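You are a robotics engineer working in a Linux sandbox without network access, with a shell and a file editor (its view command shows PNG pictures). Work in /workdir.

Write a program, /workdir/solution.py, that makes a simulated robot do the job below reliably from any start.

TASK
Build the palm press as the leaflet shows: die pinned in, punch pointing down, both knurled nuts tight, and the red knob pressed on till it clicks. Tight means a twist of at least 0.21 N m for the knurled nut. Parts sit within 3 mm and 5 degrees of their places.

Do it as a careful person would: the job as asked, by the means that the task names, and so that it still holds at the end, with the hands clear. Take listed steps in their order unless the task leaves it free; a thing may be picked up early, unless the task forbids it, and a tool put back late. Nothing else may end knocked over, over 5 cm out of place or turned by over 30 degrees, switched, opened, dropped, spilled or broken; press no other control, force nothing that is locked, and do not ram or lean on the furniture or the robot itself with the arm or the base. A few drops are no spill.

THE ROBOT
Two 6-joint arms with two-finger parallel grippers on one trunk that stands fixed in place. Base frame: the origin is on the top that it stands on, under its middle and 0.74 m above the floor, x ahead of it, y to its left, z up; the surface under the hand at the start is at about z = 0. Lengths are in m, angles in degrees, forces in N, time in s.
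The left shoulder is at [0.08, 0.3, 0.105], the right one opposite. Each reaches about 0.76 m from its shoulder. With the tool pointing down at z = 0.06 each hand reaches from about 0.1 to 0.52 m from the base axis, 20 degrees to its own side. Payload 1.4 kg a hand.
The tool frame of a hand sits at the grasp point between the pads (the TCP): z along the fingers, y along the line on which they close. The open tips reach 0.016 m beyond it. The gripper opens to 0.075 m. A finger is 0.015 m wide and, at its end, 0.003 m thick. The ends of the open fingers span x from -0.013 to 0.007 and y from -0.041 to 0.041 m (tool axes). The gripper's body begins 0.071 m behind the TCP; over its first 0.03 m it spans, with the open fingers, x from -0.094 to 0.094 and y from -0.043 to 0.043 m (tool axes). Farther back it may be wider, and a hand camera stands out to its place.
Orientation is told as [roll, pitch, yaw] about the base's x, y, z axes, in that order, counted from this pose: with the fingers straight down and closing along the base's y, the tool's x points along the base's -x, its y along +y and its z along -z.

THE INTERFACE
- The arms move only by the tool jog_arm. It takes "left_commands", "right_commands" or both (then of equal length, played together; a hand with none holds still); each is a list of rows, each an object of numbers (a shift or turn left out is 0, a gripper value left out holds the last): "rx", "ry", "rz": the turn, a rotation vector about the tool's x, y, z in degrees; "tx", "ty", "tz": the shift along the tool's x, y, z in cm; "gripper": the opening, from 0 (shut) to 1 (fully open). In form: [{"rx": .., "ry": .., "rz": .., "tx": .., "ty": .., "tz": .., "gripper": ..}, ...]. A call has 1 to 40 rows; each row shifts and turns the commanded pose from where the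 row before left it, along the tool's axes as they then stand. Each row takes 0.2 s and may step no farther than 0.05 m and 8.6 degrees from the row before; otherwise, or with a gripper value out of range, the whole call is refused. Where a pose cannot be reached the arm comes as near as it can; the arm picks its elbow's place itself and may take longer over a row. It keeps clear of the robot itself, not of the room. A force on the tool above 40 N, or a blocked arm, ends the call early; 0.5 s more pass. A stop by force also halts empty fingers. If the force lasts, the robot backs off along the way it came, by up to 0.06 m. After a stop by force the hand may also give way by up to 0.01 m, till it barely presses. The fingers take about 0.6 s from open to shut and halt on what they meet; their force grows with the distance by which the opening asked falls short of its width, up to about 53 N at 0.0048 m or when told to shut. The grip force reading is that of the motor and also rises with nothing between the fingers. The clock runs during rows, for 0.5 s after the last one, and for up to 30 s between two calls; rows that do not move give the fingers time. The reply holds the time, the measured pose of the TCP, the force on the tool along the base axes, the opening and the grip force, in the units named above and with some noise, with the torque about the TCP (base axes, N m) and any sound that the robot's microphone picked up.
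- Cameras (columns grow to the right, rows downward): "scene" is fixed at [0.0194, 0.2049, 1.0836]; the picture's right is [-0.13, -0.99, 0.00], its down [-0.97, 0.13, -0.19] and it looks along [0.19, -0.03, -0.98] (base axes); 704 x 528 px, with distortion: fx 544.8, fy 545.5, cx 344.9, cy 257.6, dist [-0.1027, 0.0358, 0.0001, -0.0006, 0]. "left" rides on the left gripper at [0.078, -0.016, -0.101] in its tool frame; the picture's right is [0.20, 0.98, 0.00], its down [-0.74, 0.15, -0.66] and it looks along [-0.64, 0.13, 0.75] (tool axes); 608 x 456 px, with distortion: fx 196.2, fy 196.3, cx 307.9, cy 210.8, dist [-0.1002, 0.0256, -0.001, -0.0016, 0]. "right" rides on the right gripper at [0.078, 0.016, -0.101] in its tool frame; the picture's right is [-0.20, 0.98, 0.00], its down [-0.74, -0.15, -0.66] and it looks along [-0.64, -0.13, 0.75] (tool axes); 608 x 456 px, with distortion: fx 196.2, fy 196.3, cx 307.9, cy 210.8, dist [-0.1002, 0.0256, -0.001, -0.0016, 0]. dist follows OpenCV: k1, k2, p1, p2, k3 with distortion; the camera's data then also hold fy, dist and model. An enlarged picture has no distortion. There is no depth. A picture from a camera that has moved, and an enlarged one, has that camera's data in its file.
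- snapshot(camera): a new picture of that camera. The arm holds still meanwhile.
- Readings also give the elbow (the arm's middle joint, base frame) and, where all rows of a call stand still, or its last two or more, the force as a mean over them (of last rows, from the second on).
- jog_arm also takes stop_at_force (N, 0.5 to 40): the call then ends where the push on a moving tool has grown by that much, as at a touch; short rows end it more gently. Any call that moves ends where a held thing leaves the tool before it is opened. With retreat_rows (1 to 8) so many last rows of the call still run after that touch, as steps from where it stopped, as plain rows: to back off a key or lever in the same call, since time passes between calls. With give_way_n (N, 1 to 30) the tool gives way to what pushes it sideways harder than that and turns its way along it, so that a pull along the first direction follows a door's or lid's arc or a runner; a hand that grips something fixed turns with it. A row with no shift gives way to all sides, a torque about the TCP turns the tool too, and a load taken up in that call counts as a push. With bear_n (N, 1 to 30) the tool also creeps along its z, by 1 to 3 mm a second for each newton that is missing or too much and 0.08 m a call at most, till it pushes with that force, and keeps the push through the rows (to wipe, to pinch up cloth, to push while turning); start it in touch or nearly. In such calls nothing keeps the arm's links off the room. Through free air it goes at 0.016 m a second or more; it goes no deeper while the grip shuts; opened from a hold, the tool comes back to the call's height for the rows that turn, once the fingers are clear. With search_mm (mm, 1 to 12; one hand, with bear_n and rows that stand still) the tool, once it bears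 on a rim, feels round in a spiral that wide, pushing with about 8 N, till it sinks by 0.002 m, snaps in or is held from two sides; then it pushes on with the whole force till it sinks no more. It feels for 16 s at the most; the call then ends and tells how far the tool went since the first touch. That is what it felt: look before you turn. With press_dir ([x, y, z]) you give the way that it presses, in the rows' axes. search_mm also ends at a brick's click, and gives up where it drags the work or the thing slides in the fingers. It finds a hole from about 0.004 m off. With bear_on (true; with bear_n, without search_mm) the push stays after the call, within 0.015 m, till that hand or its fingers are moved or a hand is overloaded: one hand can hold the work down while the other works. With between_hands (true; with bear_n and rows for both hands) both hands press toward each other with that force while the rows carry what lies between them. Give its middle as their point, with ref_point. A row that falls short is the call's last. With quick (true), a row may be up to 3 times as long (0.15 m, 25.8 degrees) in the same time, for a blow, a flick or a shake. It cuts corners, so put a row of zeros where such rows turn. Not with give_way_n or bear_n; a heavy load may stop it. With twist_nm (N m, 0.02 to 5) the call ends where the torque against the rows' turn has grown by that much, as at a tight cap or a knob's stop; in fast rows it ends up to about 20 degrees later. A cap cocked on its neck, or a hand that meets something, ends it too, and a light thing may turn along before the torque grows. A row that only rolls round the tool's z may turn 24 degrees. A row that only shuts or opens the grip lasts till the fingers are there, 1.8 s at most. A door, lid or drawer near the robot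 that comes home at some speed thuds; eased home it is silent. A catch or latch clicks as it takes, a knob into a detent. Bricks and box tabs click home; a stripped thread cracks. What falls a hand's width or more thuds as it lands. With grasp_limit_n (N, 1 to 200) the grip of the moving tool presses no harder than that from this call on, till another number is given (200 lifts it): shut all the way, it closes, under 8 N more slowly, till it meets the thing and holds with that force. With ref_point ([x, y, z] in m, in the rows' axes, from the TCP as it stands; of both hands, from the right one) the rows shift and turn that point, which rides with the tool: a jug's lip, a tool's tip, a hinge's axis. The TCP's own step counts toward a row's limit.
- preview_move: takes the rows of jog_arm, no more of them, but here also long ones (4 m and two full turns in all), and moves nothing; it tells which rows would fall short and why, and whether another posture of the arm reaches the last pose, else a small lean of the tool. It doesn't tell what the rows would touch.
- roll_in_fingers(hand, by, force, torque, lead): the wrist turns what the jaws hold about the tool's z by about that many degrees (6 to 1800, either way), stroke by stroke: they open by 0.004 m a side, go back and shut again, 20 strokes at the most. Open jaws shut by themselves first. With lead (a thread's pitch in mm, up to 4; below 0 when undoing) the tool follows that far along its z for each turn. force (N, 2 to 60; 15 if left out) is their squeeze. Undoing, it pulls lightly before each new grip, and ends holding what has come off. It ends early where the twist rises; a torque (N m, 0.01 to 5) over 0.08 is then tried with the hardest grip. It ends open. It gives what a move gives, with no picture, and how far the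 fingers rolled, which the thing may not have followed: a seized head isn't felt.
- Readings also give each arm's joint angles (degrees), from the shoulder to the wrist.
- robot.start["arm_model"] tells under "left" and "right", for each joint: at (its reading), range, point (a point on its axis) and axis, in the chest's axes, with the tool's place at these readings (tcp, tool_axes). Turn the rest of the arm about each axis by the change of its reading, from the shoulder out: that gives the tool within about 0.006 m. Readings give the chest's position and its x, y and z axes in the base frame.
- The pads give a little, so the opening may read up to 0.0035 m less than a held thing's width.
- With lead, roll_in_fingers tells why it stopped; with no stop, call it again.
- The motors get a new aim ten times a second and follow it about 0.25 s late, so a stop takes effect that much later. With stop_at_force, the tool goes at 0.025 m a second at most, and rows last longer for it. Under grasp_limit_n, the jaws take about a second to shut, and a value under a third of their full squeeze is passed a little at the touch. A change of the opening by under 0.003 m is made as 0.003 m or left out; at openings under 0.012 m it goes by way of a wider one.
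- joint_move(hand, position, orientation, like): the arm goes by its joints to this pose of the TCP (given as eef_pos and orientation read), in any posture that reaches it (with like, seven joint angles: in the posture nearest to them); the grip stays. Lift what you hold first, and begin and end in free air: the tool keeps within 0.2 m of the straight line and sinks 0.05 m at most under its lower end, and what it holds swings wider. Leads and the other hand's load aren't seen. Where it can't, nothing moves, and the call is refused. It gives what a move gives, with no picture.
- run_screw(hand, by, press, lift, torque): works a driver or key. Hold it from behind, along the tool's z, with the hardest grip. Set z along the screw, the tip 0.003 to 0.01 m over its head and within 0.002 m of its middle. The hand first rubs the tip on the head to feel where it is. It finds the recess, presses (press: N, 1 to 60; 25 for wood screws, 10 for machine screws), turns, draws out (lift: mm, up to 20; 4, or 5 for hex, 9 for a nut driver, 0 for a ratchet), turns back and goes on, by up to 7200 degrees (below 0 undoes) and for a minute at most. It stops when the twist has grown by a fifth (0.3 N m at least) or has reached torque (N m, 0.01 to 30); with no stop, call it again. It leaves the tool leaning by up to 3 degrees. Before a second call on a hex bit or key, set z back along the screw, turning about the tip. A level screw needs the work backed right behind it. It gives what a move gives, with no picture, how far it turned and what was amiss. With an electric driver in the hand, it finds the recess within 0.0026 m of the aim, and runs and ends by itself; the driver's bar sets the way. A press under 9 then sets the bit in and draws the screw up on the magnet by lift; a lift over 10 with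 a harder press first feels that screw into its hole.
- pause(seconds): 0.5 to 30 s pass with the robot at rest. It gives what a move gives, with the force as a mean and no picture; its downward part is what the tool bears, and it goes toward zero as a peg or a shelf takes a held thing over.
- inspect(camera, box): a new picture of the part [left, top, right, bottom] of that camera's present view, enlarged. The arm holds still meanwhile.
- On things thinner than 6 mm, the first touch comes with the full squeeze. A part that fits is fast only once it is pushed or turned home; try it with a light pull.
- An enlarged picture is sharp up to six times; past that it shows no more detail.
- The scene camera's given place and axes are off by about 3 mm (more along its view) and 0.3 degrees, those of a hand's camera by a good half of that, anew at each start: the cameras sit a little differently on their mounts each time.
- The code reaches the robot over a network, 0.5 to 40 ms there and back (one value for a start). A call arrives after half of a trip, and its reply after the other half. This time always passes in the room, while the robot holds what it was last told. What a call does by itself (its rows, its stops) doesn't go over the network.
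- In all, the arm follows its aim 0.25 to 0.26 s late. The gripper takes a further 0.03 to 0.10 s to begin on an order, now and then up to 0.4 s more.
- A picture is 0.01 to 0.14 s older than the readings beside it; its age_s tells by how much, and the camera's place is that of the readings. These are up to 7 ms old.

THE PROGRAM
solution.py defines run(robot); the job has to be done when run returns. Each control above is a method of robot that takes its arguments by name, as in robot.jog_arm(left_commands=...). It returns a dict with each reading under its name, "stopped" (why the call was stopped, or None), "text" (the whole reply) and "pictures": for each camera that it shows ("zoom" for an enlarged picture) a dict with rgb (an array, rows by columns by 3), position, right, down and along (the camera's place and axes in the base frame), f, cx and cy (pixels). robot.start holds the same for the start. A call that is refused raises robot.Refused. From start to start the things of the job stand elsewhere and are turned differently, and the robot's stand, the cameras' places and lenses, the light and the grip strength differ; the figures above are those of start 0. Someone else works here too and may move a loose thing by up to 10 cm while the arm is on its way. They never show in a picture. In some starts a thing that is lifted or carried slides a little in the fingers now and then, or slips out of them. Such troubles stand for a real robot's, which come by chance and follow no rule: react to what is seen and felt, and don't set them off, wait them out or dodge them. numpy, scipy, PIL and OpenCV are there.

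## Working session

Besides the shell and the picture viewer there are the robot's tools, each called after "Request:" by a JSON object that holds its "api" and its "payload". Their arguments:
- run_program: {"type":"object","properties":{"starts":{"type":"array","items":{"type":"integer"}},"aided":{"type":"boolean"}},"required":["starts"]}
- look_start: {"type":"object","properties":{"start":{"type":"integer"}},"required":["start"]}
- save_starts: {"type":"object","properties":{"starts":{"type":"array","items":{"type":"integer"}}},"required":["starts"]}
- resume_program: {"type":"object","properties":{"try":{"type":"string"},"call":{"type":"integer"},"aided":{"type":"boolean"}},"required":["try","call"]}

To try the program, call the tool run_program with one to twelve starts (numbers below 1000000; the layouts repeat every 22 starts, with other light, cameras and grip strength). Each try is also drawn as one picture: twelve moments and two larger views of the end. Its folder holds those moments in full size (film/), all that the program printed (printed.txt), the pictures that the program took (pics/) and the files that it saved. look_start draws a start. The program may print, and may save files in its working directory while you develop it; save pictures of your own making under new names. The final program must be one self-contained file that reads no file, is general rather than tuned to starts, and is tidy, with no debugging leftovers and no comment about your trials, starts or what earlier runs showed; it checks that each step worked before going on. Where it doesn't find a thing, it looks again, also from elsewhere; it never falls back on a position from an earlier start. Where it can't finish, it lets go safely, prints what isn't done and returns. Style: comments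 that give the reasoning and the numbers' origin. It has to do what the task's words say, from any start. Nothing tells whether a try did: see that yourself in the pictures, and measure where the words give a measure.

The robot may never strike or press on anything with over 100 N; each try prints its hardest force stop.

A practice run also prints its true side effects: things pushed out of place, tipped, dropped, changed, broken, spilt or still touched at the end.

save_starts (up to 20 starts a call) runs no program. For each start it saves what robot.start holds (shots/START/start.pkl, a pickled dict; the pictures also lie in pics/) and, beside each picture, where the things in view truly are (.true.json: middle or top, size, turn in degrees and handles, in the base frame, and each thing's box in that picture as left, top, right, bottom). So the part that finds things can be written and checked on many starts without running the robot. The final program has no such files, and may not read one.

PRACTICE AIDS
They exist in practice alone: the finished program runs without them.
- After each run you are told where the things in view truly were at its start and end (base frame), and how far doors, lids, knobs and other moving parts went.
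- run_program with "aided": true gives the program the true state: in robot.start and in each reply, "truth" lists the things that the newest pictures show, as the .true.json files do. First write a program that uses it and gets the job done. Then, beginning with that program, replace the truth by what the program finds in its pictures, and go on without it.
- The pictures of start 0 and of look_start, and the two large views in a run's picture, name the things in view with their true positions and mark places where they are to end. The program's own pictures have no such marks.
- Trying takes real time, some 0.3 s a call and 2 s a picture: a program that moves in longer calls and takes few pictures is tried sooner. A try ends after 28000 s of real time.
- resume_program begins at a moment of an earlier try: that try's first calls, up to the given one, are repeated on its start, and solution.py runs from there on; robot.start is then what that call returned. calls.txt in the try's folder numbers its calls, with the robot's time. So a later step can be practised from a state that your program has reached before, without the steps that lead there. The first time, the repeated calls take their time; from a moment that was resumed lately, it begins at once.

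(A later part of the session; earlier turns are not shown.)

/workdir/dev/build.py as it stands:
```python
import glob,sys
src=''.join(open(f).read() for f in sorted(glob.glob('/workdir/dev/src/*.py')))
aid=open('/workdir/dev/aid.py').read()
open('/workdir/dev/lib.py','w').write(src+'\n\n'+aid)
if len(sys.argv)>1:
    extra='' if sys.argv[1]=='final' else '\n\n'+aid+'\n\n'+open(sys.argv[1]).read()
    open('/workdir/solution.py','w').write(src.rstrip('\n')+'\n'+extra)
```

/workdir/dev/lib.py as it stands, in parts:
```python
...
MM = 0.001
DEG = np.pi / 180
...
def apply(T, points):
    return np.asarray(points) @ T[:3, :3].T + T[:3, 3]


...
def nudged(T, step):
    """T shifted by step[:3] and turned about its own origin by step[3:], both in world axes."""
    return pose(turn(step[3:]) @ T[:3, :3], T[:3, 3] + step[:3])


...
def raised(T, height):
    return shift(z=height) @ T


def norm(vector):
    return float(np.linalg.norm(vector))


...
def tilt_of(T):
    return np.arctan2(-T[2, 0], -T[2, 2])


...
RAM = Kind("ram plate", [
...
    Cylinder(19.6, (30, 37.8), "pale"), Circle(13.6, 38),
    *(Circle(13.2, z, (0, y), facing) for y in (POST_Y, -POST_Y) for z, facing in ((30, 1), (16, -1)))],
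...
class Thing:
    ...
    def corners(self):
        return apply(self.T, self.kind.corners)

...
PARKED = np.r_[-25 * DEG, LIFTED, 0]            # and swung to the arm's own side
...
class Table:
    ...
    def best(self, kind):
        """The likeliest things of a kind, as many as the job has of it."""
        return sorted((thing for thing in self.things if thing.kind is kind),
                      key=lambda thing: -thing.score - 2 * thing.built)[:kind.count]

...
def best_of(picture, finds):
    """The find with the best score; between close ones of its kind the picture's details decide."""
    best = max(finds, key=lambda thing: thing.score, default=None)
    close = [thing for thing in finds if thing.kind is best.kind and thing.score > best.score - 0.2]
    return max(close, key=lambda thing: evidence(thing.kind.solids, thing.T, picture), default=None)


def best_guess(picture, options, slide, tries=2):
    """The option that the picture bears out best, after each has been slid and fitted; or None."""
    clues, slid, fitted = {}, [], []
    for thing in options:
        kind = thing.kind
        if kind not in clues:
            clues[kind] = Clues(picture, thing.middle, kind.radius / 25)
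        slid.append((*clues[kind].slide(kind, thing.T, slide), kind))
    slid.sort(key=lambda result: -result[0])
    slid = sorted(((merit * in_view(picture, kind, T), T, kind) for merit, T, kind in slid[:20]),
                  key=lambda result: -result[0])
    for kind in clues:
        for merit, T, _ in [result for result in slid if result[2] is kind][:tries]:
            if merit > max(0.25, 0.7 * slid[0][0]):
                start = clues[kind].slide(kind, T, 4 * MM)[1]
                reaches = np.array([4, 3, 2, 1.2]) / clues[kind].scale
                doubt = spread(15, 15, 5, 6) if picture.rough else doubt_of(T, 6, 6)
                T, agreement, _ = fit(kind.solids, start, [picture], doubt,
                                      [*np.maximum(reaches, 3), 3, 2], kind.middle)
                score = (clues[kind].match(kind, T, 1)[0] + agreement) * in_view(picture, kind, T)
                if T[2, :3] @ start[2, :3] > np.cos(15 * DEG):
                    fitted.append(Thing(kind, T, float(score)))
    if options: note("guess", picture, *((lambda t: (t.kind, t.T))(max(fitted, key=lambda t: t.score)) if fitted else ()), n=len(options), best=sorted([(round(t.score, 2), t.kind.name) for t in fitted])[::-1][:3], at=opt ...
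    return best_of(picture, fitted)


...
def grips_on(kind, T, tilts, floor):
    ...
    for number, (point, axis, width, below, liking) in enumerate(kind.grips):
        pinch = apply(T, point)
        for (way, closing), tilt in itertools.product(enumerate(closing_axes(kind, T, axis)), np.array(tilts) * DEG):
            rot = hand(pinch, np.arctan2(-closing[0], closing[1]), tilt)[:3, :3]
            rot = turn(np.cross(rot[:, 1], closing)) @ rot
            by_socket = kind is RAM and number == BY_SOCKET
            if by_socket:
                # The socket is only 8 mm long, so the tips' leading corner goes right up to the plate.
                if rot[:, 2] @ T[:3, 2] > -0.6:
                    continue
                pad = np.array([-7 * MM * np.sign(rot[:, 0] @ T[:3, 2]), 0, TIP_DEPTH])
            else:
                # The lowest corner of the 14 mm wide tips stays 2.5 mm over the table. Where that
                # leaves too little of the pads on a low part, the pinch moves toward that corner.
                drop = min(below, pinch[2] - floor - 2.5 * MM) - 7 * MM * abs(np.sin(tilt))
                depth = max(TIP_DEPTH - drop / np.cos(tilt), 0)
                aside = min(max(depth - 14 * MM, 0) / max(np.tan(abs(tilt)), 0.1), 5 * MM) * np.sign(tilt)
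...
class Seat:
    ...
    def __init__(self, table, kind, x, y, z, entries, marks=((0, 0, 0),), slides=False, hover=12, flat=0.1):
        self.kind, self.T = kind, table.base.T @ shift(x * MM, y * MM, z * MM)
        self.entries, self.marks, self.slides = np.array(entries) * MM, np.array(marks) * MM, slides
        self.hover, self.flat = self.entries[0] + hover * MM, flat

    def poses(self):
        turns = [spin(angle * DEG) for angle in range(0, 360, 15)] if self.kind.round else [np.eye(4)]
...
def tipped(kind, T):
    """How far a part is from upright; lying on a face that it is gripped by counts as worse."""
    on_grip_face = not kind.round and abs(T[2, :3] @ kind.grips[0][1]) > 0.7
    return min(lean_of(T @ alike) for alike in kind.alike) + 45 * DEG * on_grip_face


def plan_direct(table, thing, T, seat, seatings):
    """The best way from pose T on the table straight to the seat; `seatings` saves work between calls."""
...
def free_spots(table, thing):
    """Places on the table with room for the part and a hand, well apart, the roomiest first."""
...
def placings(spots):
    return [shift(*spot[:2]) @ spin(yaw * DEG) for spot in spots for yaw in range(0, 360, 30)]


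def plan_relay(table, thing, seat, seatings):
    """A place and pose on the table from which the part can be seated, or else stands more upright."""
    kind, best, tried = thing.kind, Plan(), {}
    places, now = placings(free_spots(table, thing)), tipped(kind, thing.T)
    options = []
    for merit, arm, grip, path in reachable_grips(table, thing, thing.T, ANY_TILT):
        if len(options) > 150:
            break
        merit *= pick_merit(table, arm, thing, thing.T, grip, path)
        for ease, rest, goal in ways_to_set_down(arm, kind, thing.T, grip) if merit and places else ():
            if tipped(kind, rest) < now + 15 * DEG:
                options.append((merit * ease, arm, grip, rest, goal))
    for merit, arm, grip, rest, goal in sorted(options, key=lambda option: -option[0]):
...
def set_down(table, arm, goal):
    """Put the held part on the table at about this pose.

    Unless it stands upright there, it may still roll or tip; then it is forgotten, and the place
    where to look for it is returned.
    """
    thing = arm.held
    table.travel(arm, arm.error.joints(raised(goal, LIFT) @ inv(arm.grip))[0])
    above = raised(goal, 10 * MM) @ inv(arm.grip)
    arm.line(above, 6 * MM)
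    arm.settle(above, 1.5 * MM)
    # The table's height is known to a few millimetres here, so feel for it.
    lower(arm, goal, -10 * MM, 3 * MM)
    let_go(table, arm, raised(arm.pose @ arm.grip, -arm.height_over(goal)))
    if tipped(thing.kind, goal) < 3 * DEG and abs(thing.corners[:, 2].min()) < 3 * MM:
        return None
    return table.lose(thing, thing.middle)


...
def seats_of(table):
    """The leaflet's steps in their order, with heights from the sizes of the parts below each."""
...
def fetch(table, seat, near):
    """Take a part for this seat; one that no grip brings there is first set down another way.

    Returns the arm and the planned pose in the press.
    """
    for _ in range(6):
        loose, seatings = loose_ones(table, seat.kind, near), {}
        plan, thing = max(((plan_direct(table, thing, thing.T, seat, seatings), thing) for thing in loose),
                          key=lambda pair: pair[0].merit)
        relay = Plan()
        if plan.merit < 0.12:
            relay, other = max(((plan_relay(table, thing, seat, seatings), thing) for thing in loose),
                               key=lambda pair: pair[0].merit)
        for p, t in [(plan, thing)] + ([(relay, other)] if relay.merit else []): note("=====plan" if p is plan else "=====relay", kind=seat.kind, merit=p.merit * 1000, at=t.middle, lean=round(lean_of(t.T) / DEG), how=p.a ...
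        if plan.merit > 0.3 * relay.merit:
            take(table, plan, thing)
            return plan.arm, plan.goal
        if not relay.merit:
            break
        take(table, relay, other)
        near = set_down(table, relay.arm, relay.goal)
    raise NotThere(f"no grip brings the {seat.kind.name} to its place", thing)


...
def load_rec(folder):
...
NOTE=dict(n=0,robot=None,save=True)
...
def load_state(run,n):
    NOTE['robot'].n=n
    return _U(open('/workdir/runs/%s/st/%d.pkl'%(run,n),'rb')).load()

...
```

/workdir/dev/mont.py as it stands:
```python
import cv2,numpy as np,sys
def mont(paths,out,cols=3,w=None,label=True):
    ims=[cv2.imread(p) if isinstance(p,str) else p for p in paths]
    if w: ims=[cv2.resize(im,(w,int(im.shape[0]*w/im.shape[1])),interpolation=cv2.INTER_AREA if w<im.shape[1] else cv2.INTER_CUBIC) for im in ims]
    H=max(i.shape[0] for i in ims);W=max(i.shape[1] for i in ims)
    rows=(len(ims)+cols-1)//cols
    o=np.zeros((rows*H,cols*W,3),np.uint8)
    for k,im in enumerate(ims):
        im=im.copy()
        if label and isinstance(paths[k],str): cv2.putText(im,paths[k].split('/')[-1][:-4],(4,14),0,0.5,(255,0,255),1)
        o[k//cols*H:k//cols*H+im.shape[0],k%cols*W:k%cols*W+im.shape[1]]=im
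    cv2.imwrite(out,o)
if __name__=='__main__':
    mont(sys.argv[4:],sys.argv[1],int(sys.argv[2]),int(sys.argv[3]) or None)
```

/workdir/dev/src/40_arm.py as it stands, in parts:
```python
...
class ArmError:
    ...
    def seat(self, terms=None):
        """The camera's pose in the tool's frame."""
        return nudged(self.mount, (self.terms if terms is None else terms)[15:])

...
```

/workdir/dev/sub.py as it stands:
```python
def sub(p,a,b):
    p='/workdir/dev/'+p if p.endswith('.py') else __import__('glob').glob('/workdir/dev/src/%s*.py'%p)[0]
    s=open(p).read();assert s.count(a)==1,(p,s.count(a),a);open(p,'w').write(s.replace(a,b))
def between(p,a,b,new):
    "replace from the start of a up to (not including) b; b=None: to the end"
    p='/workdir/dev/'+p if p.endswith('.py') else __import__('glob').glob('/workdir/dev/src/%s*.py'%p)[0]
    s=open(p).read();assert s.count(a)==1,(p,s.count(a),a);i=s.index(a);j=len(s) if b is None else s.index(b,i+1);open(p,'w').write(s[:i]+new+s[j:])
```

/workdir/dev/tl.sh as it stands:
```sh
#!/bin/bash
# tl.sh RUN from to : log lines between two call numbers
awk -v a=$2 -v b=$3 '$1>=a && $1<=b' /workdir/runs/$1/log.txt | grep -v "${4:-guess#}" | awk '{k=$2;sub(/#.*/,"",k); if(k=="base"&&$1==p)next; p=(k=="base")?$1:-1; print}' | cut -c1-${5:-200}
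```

```bash
cd /workdir/dev; grep -n "^RAM\|^BY_SOCKET" -A14 src/25_things.py | head -40; sed -n '/^class Kind/,/^class Thing/p' src/2*.py; cat > o_live.py <<'E'
from lib import *
class N: n=0
NOTE['robot']=N()
tb,num=load_state('036_start124',419);seat=seats_of(tb)[num]
for a in tb.arms: a.q=PARKED.copy()
thing=tb.best(RAM)[0]
print(thing.T,apply(thing.T,RAM.corners)[:,2].min())
c={}
rel=plan_relay(tb,thing,seat,c);print('relay',rel.merit,rel.goal,sep='\n')
for dz in (0,-.3,.3,1):
  for lean in (0,-1,1):
    T=raised(rel.goal,dz*MM);T=nudged(T,np.r_[0,0,0,T[:3,1]*lean*DEG])
    for cc in (c,{}):
        p=plan_direct(tb,thing,T,seat,cc);print(dz,lean,round(p.merit,3),p.grip and (p.grip.key,round(tilt_of(T@p.grip.T)/DEG)),end=' | ')
    print()
E
python3 o_live.py 2>&1 | sed 's/np.float64//g'
```

```text
69:RAM = Kind("ram plate", [
70-    Box((-16, 16), (-75, 75), (16, 30), "pale"), Box((-4, 4), (-10, 10), (0, 16)),
71-    Cylinder(19.6, (30, 37.8), "pale"), Circle(13.6, 38),
72-    *(Circle(13.2, z, (0, y), facing) for y in (POST_Y, -POST_Y) for z, facing in ((30, 1), (16, -1)))],
73-    grips=[((0, 0, 23), 0, 32, 10, 1), ((0, 0, 19), 2, 38, 10, 1), ((0, 0, 6), 1, 20, 7, 1),
74-           ((0, 0, 31.2), 1, 19.6, 0, 1), *(((0, y, 23), 0, 32, 10, 0.3) for y in (20, -20))],
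75-    alike=[HALF_TURN], rests=[TOPPLED, rx(14.4 * DEG), OVER, ry(53 * DEG), ry(129 * DEG)], weight=1.7)
76:BY_SOCKET = 3       # the one grip of the ram plate that turns it upright from its side
77-CROSSHEAD = Kind("crosshead", [
78-    Box((-14.9, 14.9), (-74.9, 74.9), (0, 12), "green"),
79-    *(Circle(bore, z, (0, y), facing) for y, bore in ((POST_Y, 9.1), (0, 11), (-POST_Y, 9.1))
80-      for z, facing in ((12, 1), (0, -1)))],
81-    grips=[((0, 0, 8), 0, 30, 5.5, 1), *(((0, y, 8), 0, 30, 5.5, 0.2) for y in (20, -20)),
82-           ((0, 0, 6), 2, 12, 12, 1)],
83-    rests=[TOPPLED], alike=[HALF_TURN, OVER, OVER @ HALF_TURN], weight=3.5)
84-NUT = Kind("knurled nut", [
85-    Cylinder(29.6, (7.2, 17), "pale", bevels=(1, 1)), Circle(15.7, 18, paint="warm"), Circle(8.6, 17.4),
86-    Cylinder(15.9, (0.5, 6.2), "warm", bevels=(0.5, 0)), Circle(8.6, 0.6, facing=-1)], count=2, round_=True,
87-    grips=[((0, 0, 12), 1, 29, 8.5, 1)], rests=[OVER, TOPPLED, ry(44 * DEG)])
88-ROD = Kind("push rod", [Cylinder(9.85, (1, 73), bevels=(1, 0)), Cylinder(7.85, (73, 84), "warm", bevels=(0, 1))],
89-           round_=True, grips=[((0, 0, 60), 1, 10, 12, 1)], rests=[TOPPLED])
90-KNOB = Kind("knob", [Cylinder(42, (15, 24), "red"), Cylinder(22, (0.2, 15), "red"),
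class Kind:
    """A sort of thing.

    grips: (pinch point, closing axis, width, how far below that point the fingertips may go,
    liking from 0 to 1; the little liked ones are for places that leave the hand no choice);
    rests: the other ways in which it can lie, as turns from upright (the slanted ones follow from
    the two edges that then touch the table); alike: the turns that leave it looking and working
    the same; weight: in N, from its size and metal, where it is enough to bend the arm.
    """

    def __init__(self, name, solids, count=1, grips=(), rests=(), alike=(), round_=False, weight=0.0):
        self.name, self.solids, self.count, self.round, self.weight = name, solids, count, round_, weight
        self.grips = [(np.array(point) * MM, np.eye(3)[axis], width * MM, below * MM, liking)
                      for point, axis, width, below, liking in grips]
        self.paint = next((solid.paint for solid in solids if solid.paint), None)
        self.corners = np.vstack([solid.corners for solid in solids])
        self.middle = (self.corners.min(0) + self.corners.max(0)) / 2
        self.painted = np.vstack([solid.corners for solid in solids if solid.paint == self.paint])
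        self.radius = np.linalg.norm(self.corners - self.middle, axis=1).max()
        self.rests = [self.resting(rot) for rot in (np.eye(3), *rests)]
        self.alike = [pose(rot, self.middle - rot @ self.middle) for rot in (np.eye(3), *alike)]
        self.skin = surface_points(solids, 6 * MM if grips else self.radius / 4)

    def resting(self, rot):
        """The pose on the table with this turn, its middle over the origin."""
        return pose(rot, [*-(rot @ self.middle)[:2], -(self.corners @ rot[2]).min()])


HALF_TURN, OVER, TOPPLED = rz(np.pi), ry(np.pi), ry(np.pi / 2)
POST_X, POST_Y, PIN_X, PLATE_TOP, POST_TOP, STUD_TOP = 12, 58, -26, 24, 127, 148
POSTS = [(POST_X, POST_Y), (POST_X, -POST_Y)]


def ring(name, diameter, height, rounding, paint):
    return Kind(name, [Cylinder(diameter, (rounding, height - rounding), paint), Circle(12.9, height),
                       Circle(12.9, 0, facing=-1)], count=2, round_=True,
                grips=[((0, 0, height / 2 + 1), 1, diameter, min(height / 2 - 2, 14), 1),
                       ((0, 0, height / 2), 2, height, 9, 1), ((0, 0, height - 3), 1, diameter, 6, 0.1)],
                rests=[TOPPLED], alike=[OVER])


BASE = Kind("press base", [
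    Box((-54.9, 54.9), (-84.9, 84.9), (2.6, PLATE_TOP), "green"), Circle(8.6, PLATE_TOP, (PIN_X, 0)),
    Box((30.6, 36.7), (-28.7, 28.7), (PLATE_TOP, 29.3)),
    *(Box((-5.6, 30.6), side, (PLATE_TOP, 29.3)) for side in ((22.8, 28.7), (-28.7, -22.8))),
    *(solid for at in POSTS for solid in (
        Cylinder(11.9, (PLATE_TOP, POST_TOP), at=at), Cylinder(7.85, (POST_TOP, 147.3), at=at),
        Circle(5.9, STUD_TOP, at)))])
BASE.rests = [np.eye(4)]
DIE = Kind("die", [
    Box((-18, 18), (-22, 22), (0, 19.7), "warm"), Box((-50, -18), (-12, 12), (0, 5.6), "warm"),
    Circle(9.2, 5.6, (-38, 0)), Circle(9.2, 0, (-38, 0), -1),
    Box((-4.2, 4.2), (-12.7, 12.7), (19.69, 19.7))],
    grips=[((-2, 0, 14.5), 1, 44, 7, 1), ((-2, 0, 9), 1, 44, 7, 1), ((-2, 0, 9.85), 2, 19.7, 7, 1),
           ((0, 0, 14.5), 0, 36, 7, 0.2)],
    rests=[OVER, TOPPLED, rx(np.pi / 2), rx(-np.pi / 2)], weight=2.5)
PIN = Kind("die pin", [Cylinder(16, (17, 33.75), "red", bevels=(0, 1.25)),
                       Cylinder(8, (1.3, 17), bevels=(1.3, 0))], round_=True,
           grips=[((0, 0, 27), 1, 16, 7.5, 1)], rests=[OVER, TOPPLED, ry(77 * DEG)])
COLLAR = ring("collar", 21.8, 20, 0.25, "warm")
SPRING = ring("spring", 20.5, 40, 1.1, "warm")
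SPACER = ring("spacer", 22, 28, 0.4, "pale")
RAM = Kind("ram plate", [
    Box((-16, 16), (-75, 75), (16, 30), "pale"), Box((-4, 4), (-10, 10), (0, 16)),
    Cylinder(19.6, (30, 37.8), "pale"), Circle(13.6, 38),
    *(Circle(13.2, z, (0, y), facing) for y in (POST_Y, -POST_Y) for z, facing in ((30, 1), (16, -1)))],
    grips=[((0, 0, 23), 0, 32, 10, 1), ((0, 0, 19), 2, 38, 10, 1), ((0, 0, 6), 1, 20, 7, 1),
           ((0, 0, 31.2), 1, 19.6, 0, 1), *(((0, y, 23), 0, 32, 10, 0.3) for y in (20, -20))],
    alike=[HALF_TURN], rests=[TOPPLED, rx(14.4 * DEG), OVER, ry(53 * DEG), ry(129 * DEG)], weight=1.7)
BY_SOCKET = 3       # the one grip of the ram plate that turns it upright from its side
CROSSHEAD = Kind("crosshead", [
    Box((-14.9, 14.9), (-74.9, 74.9), (0, 12), "green"),
    *(Circle(bore, z, (0, y), facing) for y, bore in ((POST_Y, 9.1), (0, 11), (-POST_Y, 9.1))
      for z, facing in ((12, 1), (0, -1)))],
    grips=[((0, 0, 8), 0, 30, 5.5, 1), *(((0, y, 8), 0, 30, 5.5, 0.2) for y in (20, -20)),
           ((0, 0, 6), 2, 12, 12, 1)],
    rests=[TOPPLED], alike=[HALF_TURN, OVER, OVER @ HALF_TURN], weight=3.5)
NUT = Kind("knurled nut", [
    Cylinder(29.6, (7.2, 17), "pale", bevels=(1, 1)), Circle(15.7, 18, paint="warm"), Circle(8.6, 17.4),
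    Cylinder(15.9, (0.5, 6.2), "warm", bevels=(0.5, 0)), Circle(8.6, 0.6, facing=-1)], count=2, round_=True,
    grips=[((0, 0, 12), 1, 29, 8.5, 1)], rests=[OVER, TOPPLED, ry(44 * DEG)])
ROD = Kind("push rod", [Cylinder(9.85, (1, 73), bevels=(1, 0)), Cylinder(7.85, (73, 84), "warm", bevels=(0, 1))],
           round_=True, grips=[((0, 0, 60), 1, 10, 12, 1)], rests=[TOPPLED])
KNOB = Kind("knob", [Cylinder(42, (15, 24), "red"), Cylinder(22, (0.2, 15), "red"),
                     Cylinder(30, (24, 27.5), "red", edges=False), Cylinder(14, (24, 30), "red", edges=False)],
            round_=True, grips=[((0, 0, 19.5), 1, 42, 10, 1)], rests=[OVER, TOPPLED, ry(56 * DEG)])
BLOCK = Kind("pin block", [Box((-50, 50), (-25, 25), (0, 22), "warm")], alike=[HALF_TURN])
REST = Kind("wooden rest", [Box((-30, 30), (-24, 24), (0, 6), "warm"),
                            *(Box(x, (-24, 24), (0, 24), "warm") for x in ((-42, -30), (30, 42)))],
            alike=[HALF_TURN])
# The leaflet stands like a desk calendar; it is known by its green "from above" panel.
LEAFLET = Kind("leaflet", [Box((0, 3), (-210, 210), (0, 297)), Box((-0.5, 0), (-174, -67), (13, 82), "green")])
LEAFLET.rests = [LEAFLET.resting(ry(27 * DEG))]
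SPOOL = Kind("spool", [Cylinder(92, (86, 90), "warm"), Cylinder(92, (0, 86), edges=False)], round_=True)
ROLL = Kind("roll", [Cylinder(124, (0, 25), "warm")], round_=True)
PARTS = [DIE, PIN, COLLAR, SPRING, RAM, SPACER, CROSSHEAD, NUT, ROD, KNOB]
LOOSE = [*PARTS, BLOCK, REST, SPOOL, ROLL]


class Thing:
[[ 0.01 -0.05  1.    0.33]
 [ 0.    1.    0.05  0.29]
 [-1.    0.    0.01  0.02]
 [ 0.    0.    0.    1.  ]] -4.2021758337590365e-06
relay
0.7353153290113243
[[-0.    0.89 -0.46  0.33]
 [-0.   -0.46 -0.89  0.42]
 [-1.   -0.    0.    0.02]
 [ 0.    0.    0.    1.  ]]
0 0 0.413 ((3, (-16.0), (-0.0), (-12.0), (23.0), 4, 0), -37) | 0 0 0.413 ((3, (-16.0), (-0.0), (-12.0), (23.0), 4, 0), -37) | 
0 -1 0.413 ((3, (-16.0), (-0.0), (-12.0), (23.0), 4, 0), -37) | 0 -1 0.413 ((3, (-16.0), (-0.0), (-12.0), (23.0), 4, 0), -37) | 
0 1 0.04 ((3, (14.0), (-0.0), (-14.0), (24.0), 3, 1), 47) | 0 1 0.04 ((3, (14.0), (-0.0), (-14.0), (24.0), 3, 1), 47) | 
-0.3 0 0.413 ((3, (-16.0), (-0.0), (-12.0), (23.0), 4, 0), -37) | -0.3 0 0.413 ((3, (-16.0), (-0.0), (-12.0), (23.0), 4, 0), -37) | 
-0.3 -1 0.413 ((3, (-16.0), (-0.0), (-12.0), (23.0), 4, 0), -37) | -0.3 -1 0.413 ((3, (-16.0), (-0.0), (-12.0), (23.0), 4, 0), -37) | 
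-0.3 1 0.039 ((3, (14.0), (-0.0), (-14.0), (24.0), 3, 1), 47) | -0.3 1 0.039 ((3, (14.0), (-0.0), (-14.0), (24.0), 3, 1), 47) | 
0.3 0 0.413 ((3, (-16.0), (-0.0), (-12.0), (23.0), 4, 0), -37) | 0.3 0 0.413 ((3, (-16.0), (-0.0), (-12.0), (23.0), 4, 0), -37) | 
0.3 -1 0.413 ((3, (-16.0), (-0.0), (-12.0), (23.0), 4, 0), -37) | 0.3 -1 0.413 ((3, (-16.0), (-0.0), (-12.0), (23.0), 4, 0), -37) | 
0.3 1 0.041 ((3, (14.0), (-0.0), (-14.0), (24.0), 3, 1), 47) | 0.3 1 0.041 ((3, (14.0), (-0.0), (-14.0), (24.0), 3, 1), 47) | 
1 0 0.413 ((3, (-16.0), (-0.0), (-12.0), (23.0), 4, 0), -37) | 1 0 0.413 ((3, (-16.0), (-0.0), (-12.0), (23.0), 4, 0), -37) | 
1 -1 0.413 ((3, (-16.0), (-0.0), (-12.0), (23.0), 4, 0), -37) | 1 -1 0.413 ((3, (-16.0), (-0.0), (-12.0), (23.0), 4, 0), -37) | 
1 1 0.043 ((3, (14.0), (-0.0), (-14.0), (24.0), 3, 1), 47) | 1 1 0.043 ((3, (14.0), (-0.0), (-14.0), (24.0), 3, 1), 47) | 
```

```bash
cd /workdir/dev; R=../runs/036_start124; awk '$1==627' $R/log.txt | cut -c1-220; ls $R/n | sed -n 229,230p; python3 mont.py /workdir/view/a.png 4 500 $R/n/229_* $R/n/230_* $R/n/227_* $R/n/228_*  ../runs/036_start113/n/28[0-2]_* ../runs/036_start113/n/279_*
```

```text
627 lying#229 ram plate merit=0.67 ag=0.82 moved=[-1.52  0.12  2.63  0.72 -0.24  0.5 ] at=[320.2  402.2   17.77]
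627 guess#230 ram plate n=13 best=[(1.69, 'ram plate'), (1.48, 'ram plate'), (1.38, 'ram plate')] at=[320.2  402.2   17.77]
627 TROUBLE  why=from close by it is a ram plate that leans 65 degrees
229_lying.jpg
230_guess.jpg
```

View /workdir/view/a.png

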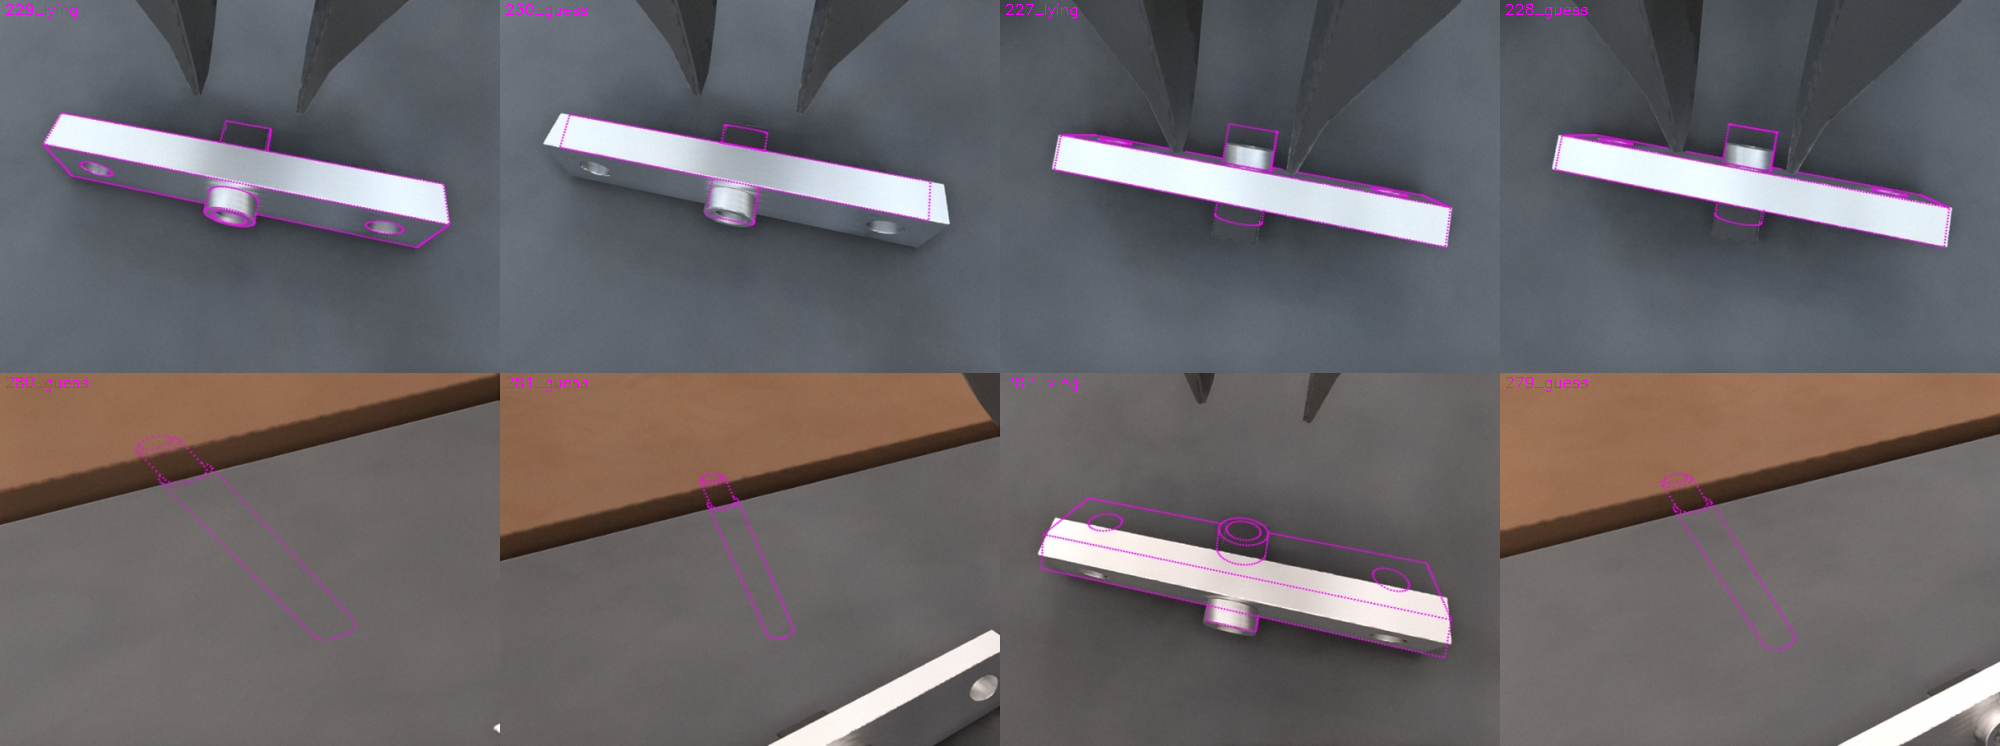

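```bash
cd /workdir/dev; cat > e18.py <<'E'
from sub import *
sub('55','''                if T[2, :3] @ start[2, :3] > np.cos(15 * DEG):
''','''                sunk = apply(start, kind.corners)[:, 2].min() - apply(T, kind.corners)[:, 2].min()
                if T[2, :3] @ start[2, :3] > np.cos(15 * DEG) and (sunk < 5 * MM or picture.rough):
''')
sub('55','thing.score > best.score - 0.2]','thing.score > best.score - 0.3]')
sub('70','if rot[:, 2] @ T[:3, 2] > -0.6:','if rot[:, 2] @ T[:3, 2] > -0.55:')
sub('70','''        self.hover, self.flat = self.entries[0] + hover * MM, flat
''','''        self.hover, self.flat = self.entries[0] + hover * MM, flat
        self.relays = []    # where a part for it has been set down so far, to be taken another way
''')
sub('70','''    places, now = placings(free_spots(table, thing)), tipped(kind, thing.T)
''','''    places = placings([spot for spot in free_spots(table, thing)
                       if all(norm(spot[:2] - earlier[:2]) > 0.04 for earlier in seat.relays[-3:])])
    now = tipped(kind, thing.T)
''')
sub('70','''    Unless it stands upright there, it may still roll or tip; then it is forgotten, and the place
    where to look for it is returned.
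''','''    Unless it rests on a flat face there, it may still roll or tip; then it is forgotten, and the
    place where to look for it is returned.
''')
sub('70','''    if tipped(thing.kind, goal) < 3 * DEG and abs(thing.corners[:, 2].min()) < 3 * MM:
        return None
''','''    faces = [(rest @ alike)[2, :3] for rest, alike in itertools.product(thing.kind.rests, thing.kind.alike)]
    faces = [up for up in faces if abs(up[2] if thing.kind.round else np.abs(up).max()) > 0.999]
    if np.max(faces @ goal[2, :3]) > np.cos(3 * DEG) and abs(thing.corners[:, 2].min()) < 3 * MM:
        return None
''')
sub('90','''        if plan.merit > 0.3 * relay.merit:
''','''        # Each setting down that has not helped makes the next one worth less.
        if plan.merit > 0.3 ** (1 + len(seat.relays)) * relay.merit:
''')
sub('90','''        near = set_down(table, relay.arm, relay.goal)
''','''        seat.relays.append(apply(relay.goal, seat.kind.middle))
        near = set_down(table, relay.arm, relay.goal)
''')
E
python3 e18.py; python3 build.py; python3 o_live.py 2>&1 | sed 's/np.float64//g' | tail -3; cat o_ram2.py; ./tl.sh 036_start129 140 330 "lower\|base#\|guess#\|start off" 200 | head -70
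```

```text
1 0 0.413 ((3, (-16.0), (-0.0), (-12.0), (23.0), 4, 0), -37) | 1 0 0.413 ((3, (-16.0), (-0.0), (-12.0), (23.0), 4, 0), -37) | 
1 -1 0.413 ((3, (-16.0), (-0.0), (-12.0), (23.0), 4, 0), -37) | 1 -1 0.413 ((3, (-16.0), (-0.0), (-12.0), (23.0), 4, 0), -37) | 
1 1 0.413 ((3, (-16.0), (-0.0), (-12.0), (23.0), 4, 0), -37) | 1 1 0.413 ((3, (-16.0), (-0.0), (-12.0), (23.0), 4, 0), -37) | 
from o_ram import *
NOTE['save']=False; NOTE['log']=open('/dev/null','w')
class TB: 
    astray=set()
    def floor(s,p): return 0.0
def explained(p,kind,T):
    pts,pix,nrm=outline(kind.solids,T,p)
    off,sharp=find_edges(p,pix,nrm,3)
    return np.sum((np.abs(off)<1.5)&(sharp>3)),len(pts)
for f in sorted(glob.glob('ly/*ramplate.pkl')):
    p,kind,T,truth,kw=load(f)
    if lean_of(T)<5*DEG or not truth or norm(np.array(truth[0]['centre'])-apply(T,kind.middle))>.03: continue
    if 'guess' in f and os.path.exists(f.replace('guess','lying')): continue
    res=[]
    for o in lookalikes(TB(),RAM,T):
        b=best_guess(p,[o],10*MM,1)
        if b: 
            g,n=evidence(RAM.solids,b.T,p),0
            res.append((g-0.4*n,b.score,round(lean_of(b.T)/DEG),round((heading_of(b.T)/DEG-truth[0]['yaw'])%360),support(p,b.T)[0]))
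    res.sort(reverse=True)
    print(f[12:-13],truth[0]['tilt'],' | '.join('%4.1f %.2f L%d h%d e%.2f'%r for r in res[:4]))
147 shut  gap=14.4mm force=60.10 aim=[ 1.38 -0.79  1.15 -0.4   0.04  0.97] pulled=[ 0.1  -0.01 -0.1  -0.1  -0.01 -0.  ]
148 held#66 die pin ag=0.72 moved=[-0.26  1.9  -0.72  0.41 -0.21 -0.01] grip=[-8.07  0.29 19.77]
154 TROUBLE  why=the right hand is held 15 mm off its aim
157 seating  merit=762.18 release=0.00
162 held#67 die pin ag=0.70 moved=[ 0.02  0.13 -0.45 -0.1  -0.11  0.  ] grip=[-8.35  0.13 20.13]
174 held#71 die pin ag=0.82 moved=[-3.7   1.29 -1.22  1.85  6.18 -0.07] grip=[-10.69  -0.11  20.26]
186 start  off=[ 0.11  0.52 -0.24 -0.08 -0.01 -0.03]
191 held#75 die pin ag=0.77 moved=[-0.07  0.05  0.08  0.19  0.06 -0.  ] grip=[-10.68  -0.09  20.17]
202 start  off=[ 0.27 -0.11  0.43  0.03 -0.01 -0.12]
207 held#78 die pin ag=0.76 moved=[ 0.01 -0.02  0.19  0.05 -0.01 -0.  ] grip=[-10.56  -0.05  20.03]
219 start  off=[-0.2   0.59  1.46  0.42 -0.16  0.04]
225 felt  off=[ 11.04  -0.87  15.07  -1.21 -11.74   0.8 ] text=None
225 TROUBLE  why=the die pin has slid off
228 seating  merit=810.00 release=0.00
241 =====plan die pin merit=687.18 at=[280.58 120.97  17.5 ] lean=0 how=('right', 0, 30, 61, 30, 45, 0) release=0.00
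243 lying#82 die pin merit=0.83 ag=0.74 moved=[-3.84  3.24  1.41 -0.31 -0.02 -0.02] at=[276.73 124.3   18.91]
245 lying#84 die pin merit=0.79 ag=0.75 moved=[ 0.05  0.2   0.08 -0.08  0.06 -0.  ] at=[276.8  124.52  18.99]
253 shut  gap=14.6mm force=60.30 aim=[ 0.12 -0.32 -0.41 -0.1   0.04 -0.02] pulled=[-0.81  0.38  0.02  0.07  0.16  0.2 ]
254 held#85 die pin ag=0.65 moved=[ 0.46  1.03 -0.38 -0.7   0.1   0.  ] grip=[ 3.26  0.17 20.43]
255 seating  merit=724.50 release=0.00
257 held#86 die pin ag=0.79 moved=[-0.51 -0.32  0.37  0.22  0.08 -0.  ] grip=[ 3.6   0.24 19.8 ]
269 held#89 die pin ag=0.79 moved=[ 0.35  0.32 -0.28  0.15  0.07 -0.  ] grip=[ 3.35  0.17 20.27]
272 start  off=[-0.25 -0.02 -0.39 -0.02 -0.04 -0.08]
276 held#91 die pin ag=0.76 moved=[-0.9  -0.71  0.74  0.06 -0.29  0.  ] grip=[ 4.04  0.36 19.03]
285 start  off=[-0.22 -0.2  -0.44  0.04  0.01  0.  ]
289 held#93 die pin ag=0.74 moved=[-0.05 -0.02  0.04  0.05 -0.03  0.  ] grip=[ 4.07  0.38 18.96]
291 start  off=[-0.22  0.08  0.18 -0.04  0.01 -0.03]
296 felt  off=[ 8.55  8.96 17.97  6.92 -8.54 -0.11] text=None
296 TROUBLE  why=the die pin has slid off
299 seating  merit=665.38 release=0.00
301 held#95 die pin ag=0.74 moved=[ 0.46  0.31 -0.42 -0.29  0.26 -0.  ] grip=[ 3.71  0.27 19.66]
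310 held#98 die pin ag=0.77 moved=[ 0.36  0.3  -0.25  0.1  -0.03 -0.  ] grip=[ 3.45  0.21 20.1 ]
316 start  off=[ 0.1  -0.18  0.23  0.06  0.06 -0.25]
320 held#100 die pin ag=0.67 moved=[-0.02 -0.14 -0.08 -0.58  0.32  0.  ] grip=[ 3.42  0.19 20.21]
323 start  off=[ 0.13 -0.29 -0.17  0.11 -0.11 -0.15]
327 down  by=-0.2mm
```

```bash
cd /workdir/dev; cat o_tr.py; ./tl.sh 036_start129 128 146 "base#\|guess#" 170;  ./tl.sh 036_start129 186 225 "base#\|guess#\|held" 170; ./tl.sh 036_start129 272 327 "base#\|guess#\|held" 170
```

```text
from lib import *
run,name,a,b=sys.argv[1],sys.argv[2],int(sys.argv[3]),int(sys.argv[4])
near=np.array(eval(sys.argv[5])) if len(sys.argv)>5 else None
last=None
for n,nm,kw,r in load_rec('/workdir/runs/'+run):
    if not a<=n<=b: continue
    side='left' if 'left_commands' in kw or kw.get('hand')=='left' else 'right' if 'right_commands' in kw or kw.get('hand')=='right' else None
    ts=[(t['centre'],t['yaw'],t['tilt']) for t in r.get('truth',[]) if name in t['name'] and (near is None or norm(np.array(t['centre'])[:2]-near)<.12)]
    if side or ts!=last: print(n,nm[:4],*((side[0],len(kw.get(side+'_commands',[])),r[side+'_eef_pos'],r[side+'_orientation'],r[side+'_finger_gap'],r[side+'_contact_force']) if side else ()),ts if ts!=last else '',r['stopped'] or '',*re.findall('heard.*',r['text'])[:1])
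    last=ts
131 after#63 die ag=0.90 off=[-0.15  0.83 -1.13 -0.05 -0.42 -0.04] shown=1.00
131 state  x=(1,)
131 =====plan die pin merit=0.00 at=[ 127.53 -263.2    17.52] lean=0 how=None release=0.00
131 =====relay die pin merit=304.83 at=[ 127.53 -263.2    17.52] lean=0 how=('right', 0, -30, 90, -30, -150, 0) release=0.00
134 lying#64 die pin merit=0.94 ag=0.79 moved=[-0.57 -1.69  0.78 -0.16  0.26  0.01] at=[ 127.04 -264.84   18.3 ]
136 lying#65 die pin merit=0.93 ag=0.72 moved=[ 0.25 -0.17 -0.16  0.06 -0.05 -0.01] at=[ 127.28 -265.03   18.14]
186 start  off=[ 0.11  0.52 -0.24 -0.08 -0.01 -0.03]
187 lower  aim=15.3mm off=[ 0.69  1.45  0.88  0.21 -0.16 -0.07] force=[0.5, 0.3, 1.5] push=4.0mm
188 lower  aim=12.1mm off=[ 1.59  0.37  2.61  0.04 -0.64 -0.14] force=[-0.5, 2.2, 4.2] push=7.1mm
189 lower  aim=11.0mm off=[ 1.67  0.16  3.56 -0.12 -0.71  0.04] force=[-2.0, 2.0, 5.8] push=10.6mm
202 start  off=[ 0.27 -0.11  0.43  0.03 -0.01 -0.12]
203 lower  aim=15.9mm off=[-0.01  0.67  0.99  0.28  0.05 -0.02] force=[0.0, -0.6, 2.3] push=4.1mm
204 lower  aim=12.9mm off=[ 0.31  1.08  1.79  0.33 -0.07 -0.06] force=[-0.2, -0.7, 2.8] push=5.1mm
205 lower  aim=11.0mm off=[ 2.28  0.52  3.52 -0.22 -0.98  0.13] force=[-0.2, -0.6, 4.6] push=8.7mm
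219 start  off=[-0.2   0.59  1.46  0.42 -0.16  0.04]
220 lower  aim=17.0mm off=[ 0.76  0.7   2.73  0.23 -0.03  0.36] force=[-1.6, 0.2, 1.5] push=6.0mm
221 lower  aim=15.7mm off=[-0.09 -1.39 -1.26 -0.62  0.12  0.25] force=[-0.1, -0.9, 1.0] push=3.6mm
222 lower  aim=11.0mm off=[ 0.3  -0.75  3.31 -0.27 -0.14  0.06] force=[-0.6, 0.8, 4.1] push=8.0mm
225 felt  off=[ 11.04  -0.87  15.07  -1.21 -11.74   0.8 ] text=None
225 TROUBLE  why=the die pin has slid off
272 start  off=[-0.25 -0.02 -0.39 -0.02 -0.04 -0.08]
273 lower  aim=15.1mm off=[ 0.95  0.48  2.16  0.21 -0.24 -0.07] force=[-1.0, 0.3, 1.2] push=5.6mm
274 lower  aim=13.3mm off=[ 1.35  1.92  3.7   0.3  -0.43  0.18] force=[0.4, 0.1, 4.7] push=9.3mm
285 start  off=[-0.22 -0.2  -0.44  0.04  0.01  0.  ]
286 lower  aim=15.1mm off=[ 0.41 -0.09  2.61  0.04  0.01 -0.  ] force=[-1.0, 0.5, 4.1] push=7.7mm
287 lower  aim=13.7mm off=[ 1.44  2.07  3.83  0.36 -0.38  0.16] force=[-0.1, -0.2, 6.2] push=11.5mm
291 start  off=[-0.22  0.08  0.18 -0.04  0.01 -0.03]
292 lower  aim=15.7mm off=[ 0.79  0.62  1.82  0.12 -0.25 -0.18] force=[0.6, 0.3, 2.7] push=4.6mm
293 lower  aim=13.5mm off=[ 1.11  1.17  3.92  0.2  -0.32  0.03] force=[-0.8, -1.0, 4.3] push=8.5mm
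296 felt  off=[ 8.55  8.96 17.97  6.92 -8.54 -0.11] text=None
296 TROUBLE  why=the die pin has slid off
299 seating  merit=665.38 release=0.00
305 lower  aim=78.4mm off=[ 0.1   0.14  0.96 -0.12  0.13 -0.02] force=[1.4, 2.3, 1.2] push=1.3mm
306 lower  aim=64.4mm off=[ 0.06 -0.24  0.62 -0.04  0.07 -0.02] force=[1.5, 1.7, 2.3] push=2.0mm
307 lower  aim=50.0mm off=[ 0.41  0.15 -0.46  0.18 -0.13 -0.01] force=[-0.3, -0.1, 2.4] push=5.5mm
308 lower  aim=34.5mm off=[-0.47 -0.33 -0.48 -0.2   0.2  -0.02] force=[-0.1, -1.0, 1.8] push=5.0mm
309 lower  aim=21.0mm off=[-0.89 -0.54  0.52 -0.2   0.2  -0.02] force=[-0.7, -0.4, 2.6] push=5.8mm
316 start  off=[ 0.1  -0.18  0.23  0.06  0.06 -0.25]
317 lower  aim=15.7mm off=[-0.39 -0.08  0.87 -0.09  0.19  0.05] force=[-0.6, 0.4, 2.1] push=5.0mm
318 lower  aim=12.6mm off=[-0.2   0.8   0.93  0.11  0.13  0.  ] force=[-0.1, -0.2, 3.0] push=6.2mm
319 lower  aim=11.0mm off=[ 0.43  0.97 -1.32  0.28 -0.14  0.06] force=[1.1, 0.8, 3.0] push=5.1mm
323 start  off=[ 0.13 -0.29 -0.17  0.11 -0.11 -0.15]
324 lower  aim=9.7mm off=[ 0.07  0.29  1.11  0.18 -0.18  0.05] force=[-1.8, -0.5, 0.3] push=3.8mm
325 lower  aim=6.9mm off=[ 0.19  0.57  2.1   0.18 -0.18  0.15] force=[0.2, 0.1, 1.9] push=6.0mm
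326 lower  aim=5.4mm off=[ 0.38  0.34 -0.87  0.05 -0.18 -0.  ] force=[0.1, 0.6, 1.8] push=5.1mm
327 lower  aim=0.00 off=[ 0.3   0.36 -0.17  0.01  0.08 -0.1 ] force=[-1.4, -0.8, 3.1] push=4.9mm
327 down  by=-0.2mm
```

```bash
cd /workdir/dev; cat > o_pin.py <<'E'
from lib import *
run,a,b=sys.argv[1],int(sys.argv[2]),int(sys.argv[3]);name=sys.argv[4] if len(sys.argv)>4 else 'die pin';other=sys.argv[5] if len(sys.argv)>5 else 'brass die'
last=None
for n,nm,kw,r in load_rec('/workdir/runs/'+run):
    if not a<=n<=b: continue
    ts=[(np.round(np.array(t['centre'])*1000).astype(int).tolist(),round(t['yaw']),t['tilt']) for t in r.get('truth',[]) if name in t['name'] or other==t['name']]
    if ts!=last: print(n,nm[:4],*ts)
    last=ts
E
python3 o_pin.py 036_start129 184 226; python3 o_pin.py 036_start129 270 327; R=../runs/036_start129/n; python3 mont.py /workdir/view/a.png 4 500 $R/071_* $R/072_* $R/075_* $R/076_* $R/089_* $R/090_* $R/098_* $R/099_*
```

```text
184 jog_ ([280, -119, 34], -90, 0) ([261, -122, 51], 26, 7)
185 jog_ ([280, -119, 34], -90, 0) ([262, -122, 51], 26, 7)
186 jog_ ([280, -119, 34], -90, 0) ([262, -121, 52], 26, 7)
187 jog_ ([280, -119, 34], -90, 0) ([262, -119, 49], 26, 7)
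188 jog_ ([281, -120, 34], -90, 0) ([263, -120, 48], 26, 7)
189 jog_ ([281, -120, 34], -90, 0) ([263, -120, 48], 27, 8)
190 jog_ ([281, -120, 34], -90, 0) ([260, -121, 48], 26, 6)
194 jog_ ([281, -120, 34], -90, 0) ([261, -121, 53], 26, 7)
196 jog_ ([281, -120, 34], -90, 0) ([262, -122, 52], 26, 7)
198 jog_ ([281, -120, 34], -90, 0) ([262, -121, 53], 26, 7)
200 jog_ ([281, -120, 34], -90, 0) ([262, -122, 52], 26, 7)
201 jog_ ([281, -120, 34], -90, 0) ([261, -122, 52], 26, 7)
202 jog_ ([281, -120, 34], -90, 0) ([262, -121, 53], 26, 7)
203 jog_ ([281, -120, 34], -90, 0) ([262, -121, 50], 26, 7)
204 jog_ ([281, -120, 34], -90, 0) ([262, -121, 48], 26, 7)
205 jog_ ([282, -120, 34], -90, 0) ([263, -121, 48], 27, 8)
206 jog_ ([282, -120, 34], -90, 0) ([261, -120, 51], 27, 7)
211 jog_ ([282, -120, 34], -90, 0) ([261, -120, 54], 27, 7)
212 jog_ ([282, -120, 34], -90, 0) ([261, -122, 52], 27, 7)
213 jog_ ([282, -120, 34], -90, 0) ([261, -121, 54], 27, 7)
214 jog_ ([282, -120, 34], -90, 0) ([261, -121, 53], 27, 7)
217 jog_ ([282, -120, 34], -90, 0) ([261, -122, 50], 26, 7)
218 jog_ ([282, -120, 34], -90, 0) ([260, -122, 51], 26, 7)
219 jog_ ([282, -120, 34], -90, 0) ([261, -121, 54], 27, 7)
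220 jog_ ([282, -120, 34], -90, 0) ([261, -120, 53], 27, 7)
221 jog_ ([282, -120, 34], -90, 0) ([261, -123, 48], 27, 7)
222 jog_ ([282, -120, 34], -90, 0) ([261, -122, 48], 27, 7)
224 jog_ ([279, -120, 34], -90, 0) ([267, -122, 47], 29, 18)
225 join ([279, -120, 34], -90, 0) ([268, -122, 48], 29, 19)
226 join ([279, -120, 34], -90, 0) ([268, -122, 48], 29, 18)
270 insp ([279, -120, 34], -90, 0) ([258, -121, 52], 162, 1)
271 jog_ ([279, -120, 34], -90, 0) ([257, -120, 49], 162, 1)
272 jog_ ([279, -120, 34], -90, 0) ([258, -121, 49], 162, 1)
273 jog_ ([279, -120, 34], -90, 0) ([259, -120, 48], 162, 1)
274 jog_ ([279, -120, 34], -90, 0) ([260, -119, 47], 162, 1)
275 jog_ ([279, -120, 34], -90, 0) ([257, -122, 49], 162, 0)
278 jog_ ([279, -120, 34], -90, 0) ([258, -121, 50], 162, 0)
279 jog_ ([279, -120, 34], -90, 0) ([258, -120, 49], 162, 0)
280 jog_ ([279, -120, 34], -90, 0) ([259, -119, 50], 162, 0)
282 jog_ ([279, -120, 34], -90, 0) ([259, -119, 51], 162, 1)
283 jog_ ([279, -120, 34], -90, 0) ([259, -119, 50], 162, 1)
285 jog_ ([279, -120, 34], -90, 0) ([259, -120, 49], 162, 0)
286 jog_ ([279, -120, 34], -90, 0) ([259, -120, 48], 162, 0)
287 jog_ ([279, -120, 34], -90, 0) ([260, -118, 48], 162, 1)
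288 jog_ ([279, -120, 34], -90, 0) ([259, -121, 49], 162, 0)
291 jog_ ([279, -120, 34], -90, 0) ([259, -120, 50], 162, 0)
292 jog_ ([279, -120, 34], -90, 0) ([260, -120, 48], 162, 1)
293 jog_ ([279, -120, 34], -90, 0) ([260, -119, 48], 162, 1)
295 jog_ ([279, -120, 34], -90, 0) ([265, -114, 48], 161, 11)
296 join ([279, -120, 34], -90, 0) ([266, -114, 48], 161, 11)
298 jog_ ([279, -120, 34], -90, 0) ([267, -113, 79], 161, 11)
300 jog_ ([279, -120, 34], -90, 0) ([260, -119, 122], 162, 1)
304 jog_ ([279, -120, 34], -90, 0) ([259, -120, 124], 162, 0)
305 jog_ ([279, -120, 34], -90, 0) ([259, -120, 110], 162, 0)
306 jog_ ([279, -120, 34], -90, 0) ([258, -121, 96], 162, 0)
307 jog_ ([279, -120, 34], -90, 0) ([259, -121, 81], 162, 1)
308 jog_ ([279, -120, 34], -90, 0) ([258, -121, 65], 162, 0)
309 jog_ ([279, -120, 34], -90, 0) ([258, -121, 53], 162, 0)
311 insp ([279, -120, 34], -90, 0) ([258, -121, 52], 162, 0)
312 jog_ ([279, -120, 34], -90, 0) ([258, -121, 48], 162, 0)
313 jog_ ([279, -120, 34], -90, 0) ([257, -122, 48], 162, 0)
314 jog_ ([279, -120, 34], -90, 0) ([260, -120, 52], 162, 1)
315 jog_ ([279, -120, 34], -90, 0) ([259, -120, 52], 161, 1)
316 jog_ ([279, -120, 34], -90, 0) ([258, -121, 50], 161, 0)
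317 jog_ ([279, -120, 34], -90, 0) ([258, -121, 48], 162, 0)
318 jog_ ([279, -120, 34], -90, 0) ([258, -120, 45], 162, 0)
319 jog_ ([280, -120, 34], -90, 0) ([258, -120, 41], 162, 1)
322 jog_ ([280, -120, 34], -90, 0) ([258, -121, 42], 162, 1)
323 jog_ ([280, -120, 34], -90, 0) ([258, -121, 44], 162, 1)
324 jog_ ([280, -120, 34], -90, 0) ([258, -121, 42], 162, 1)
325 jog_ ([280, -120, 34], -90, 0) ([258, -121, 40], 162, 1)
326 jog_ ([280, -120, 34], -90, 0) ([258, -121, 35], 162, 1)
327 jog_ ([280, -120, 34], -90, 0) ([258, -121, 31], 162, 1)
```

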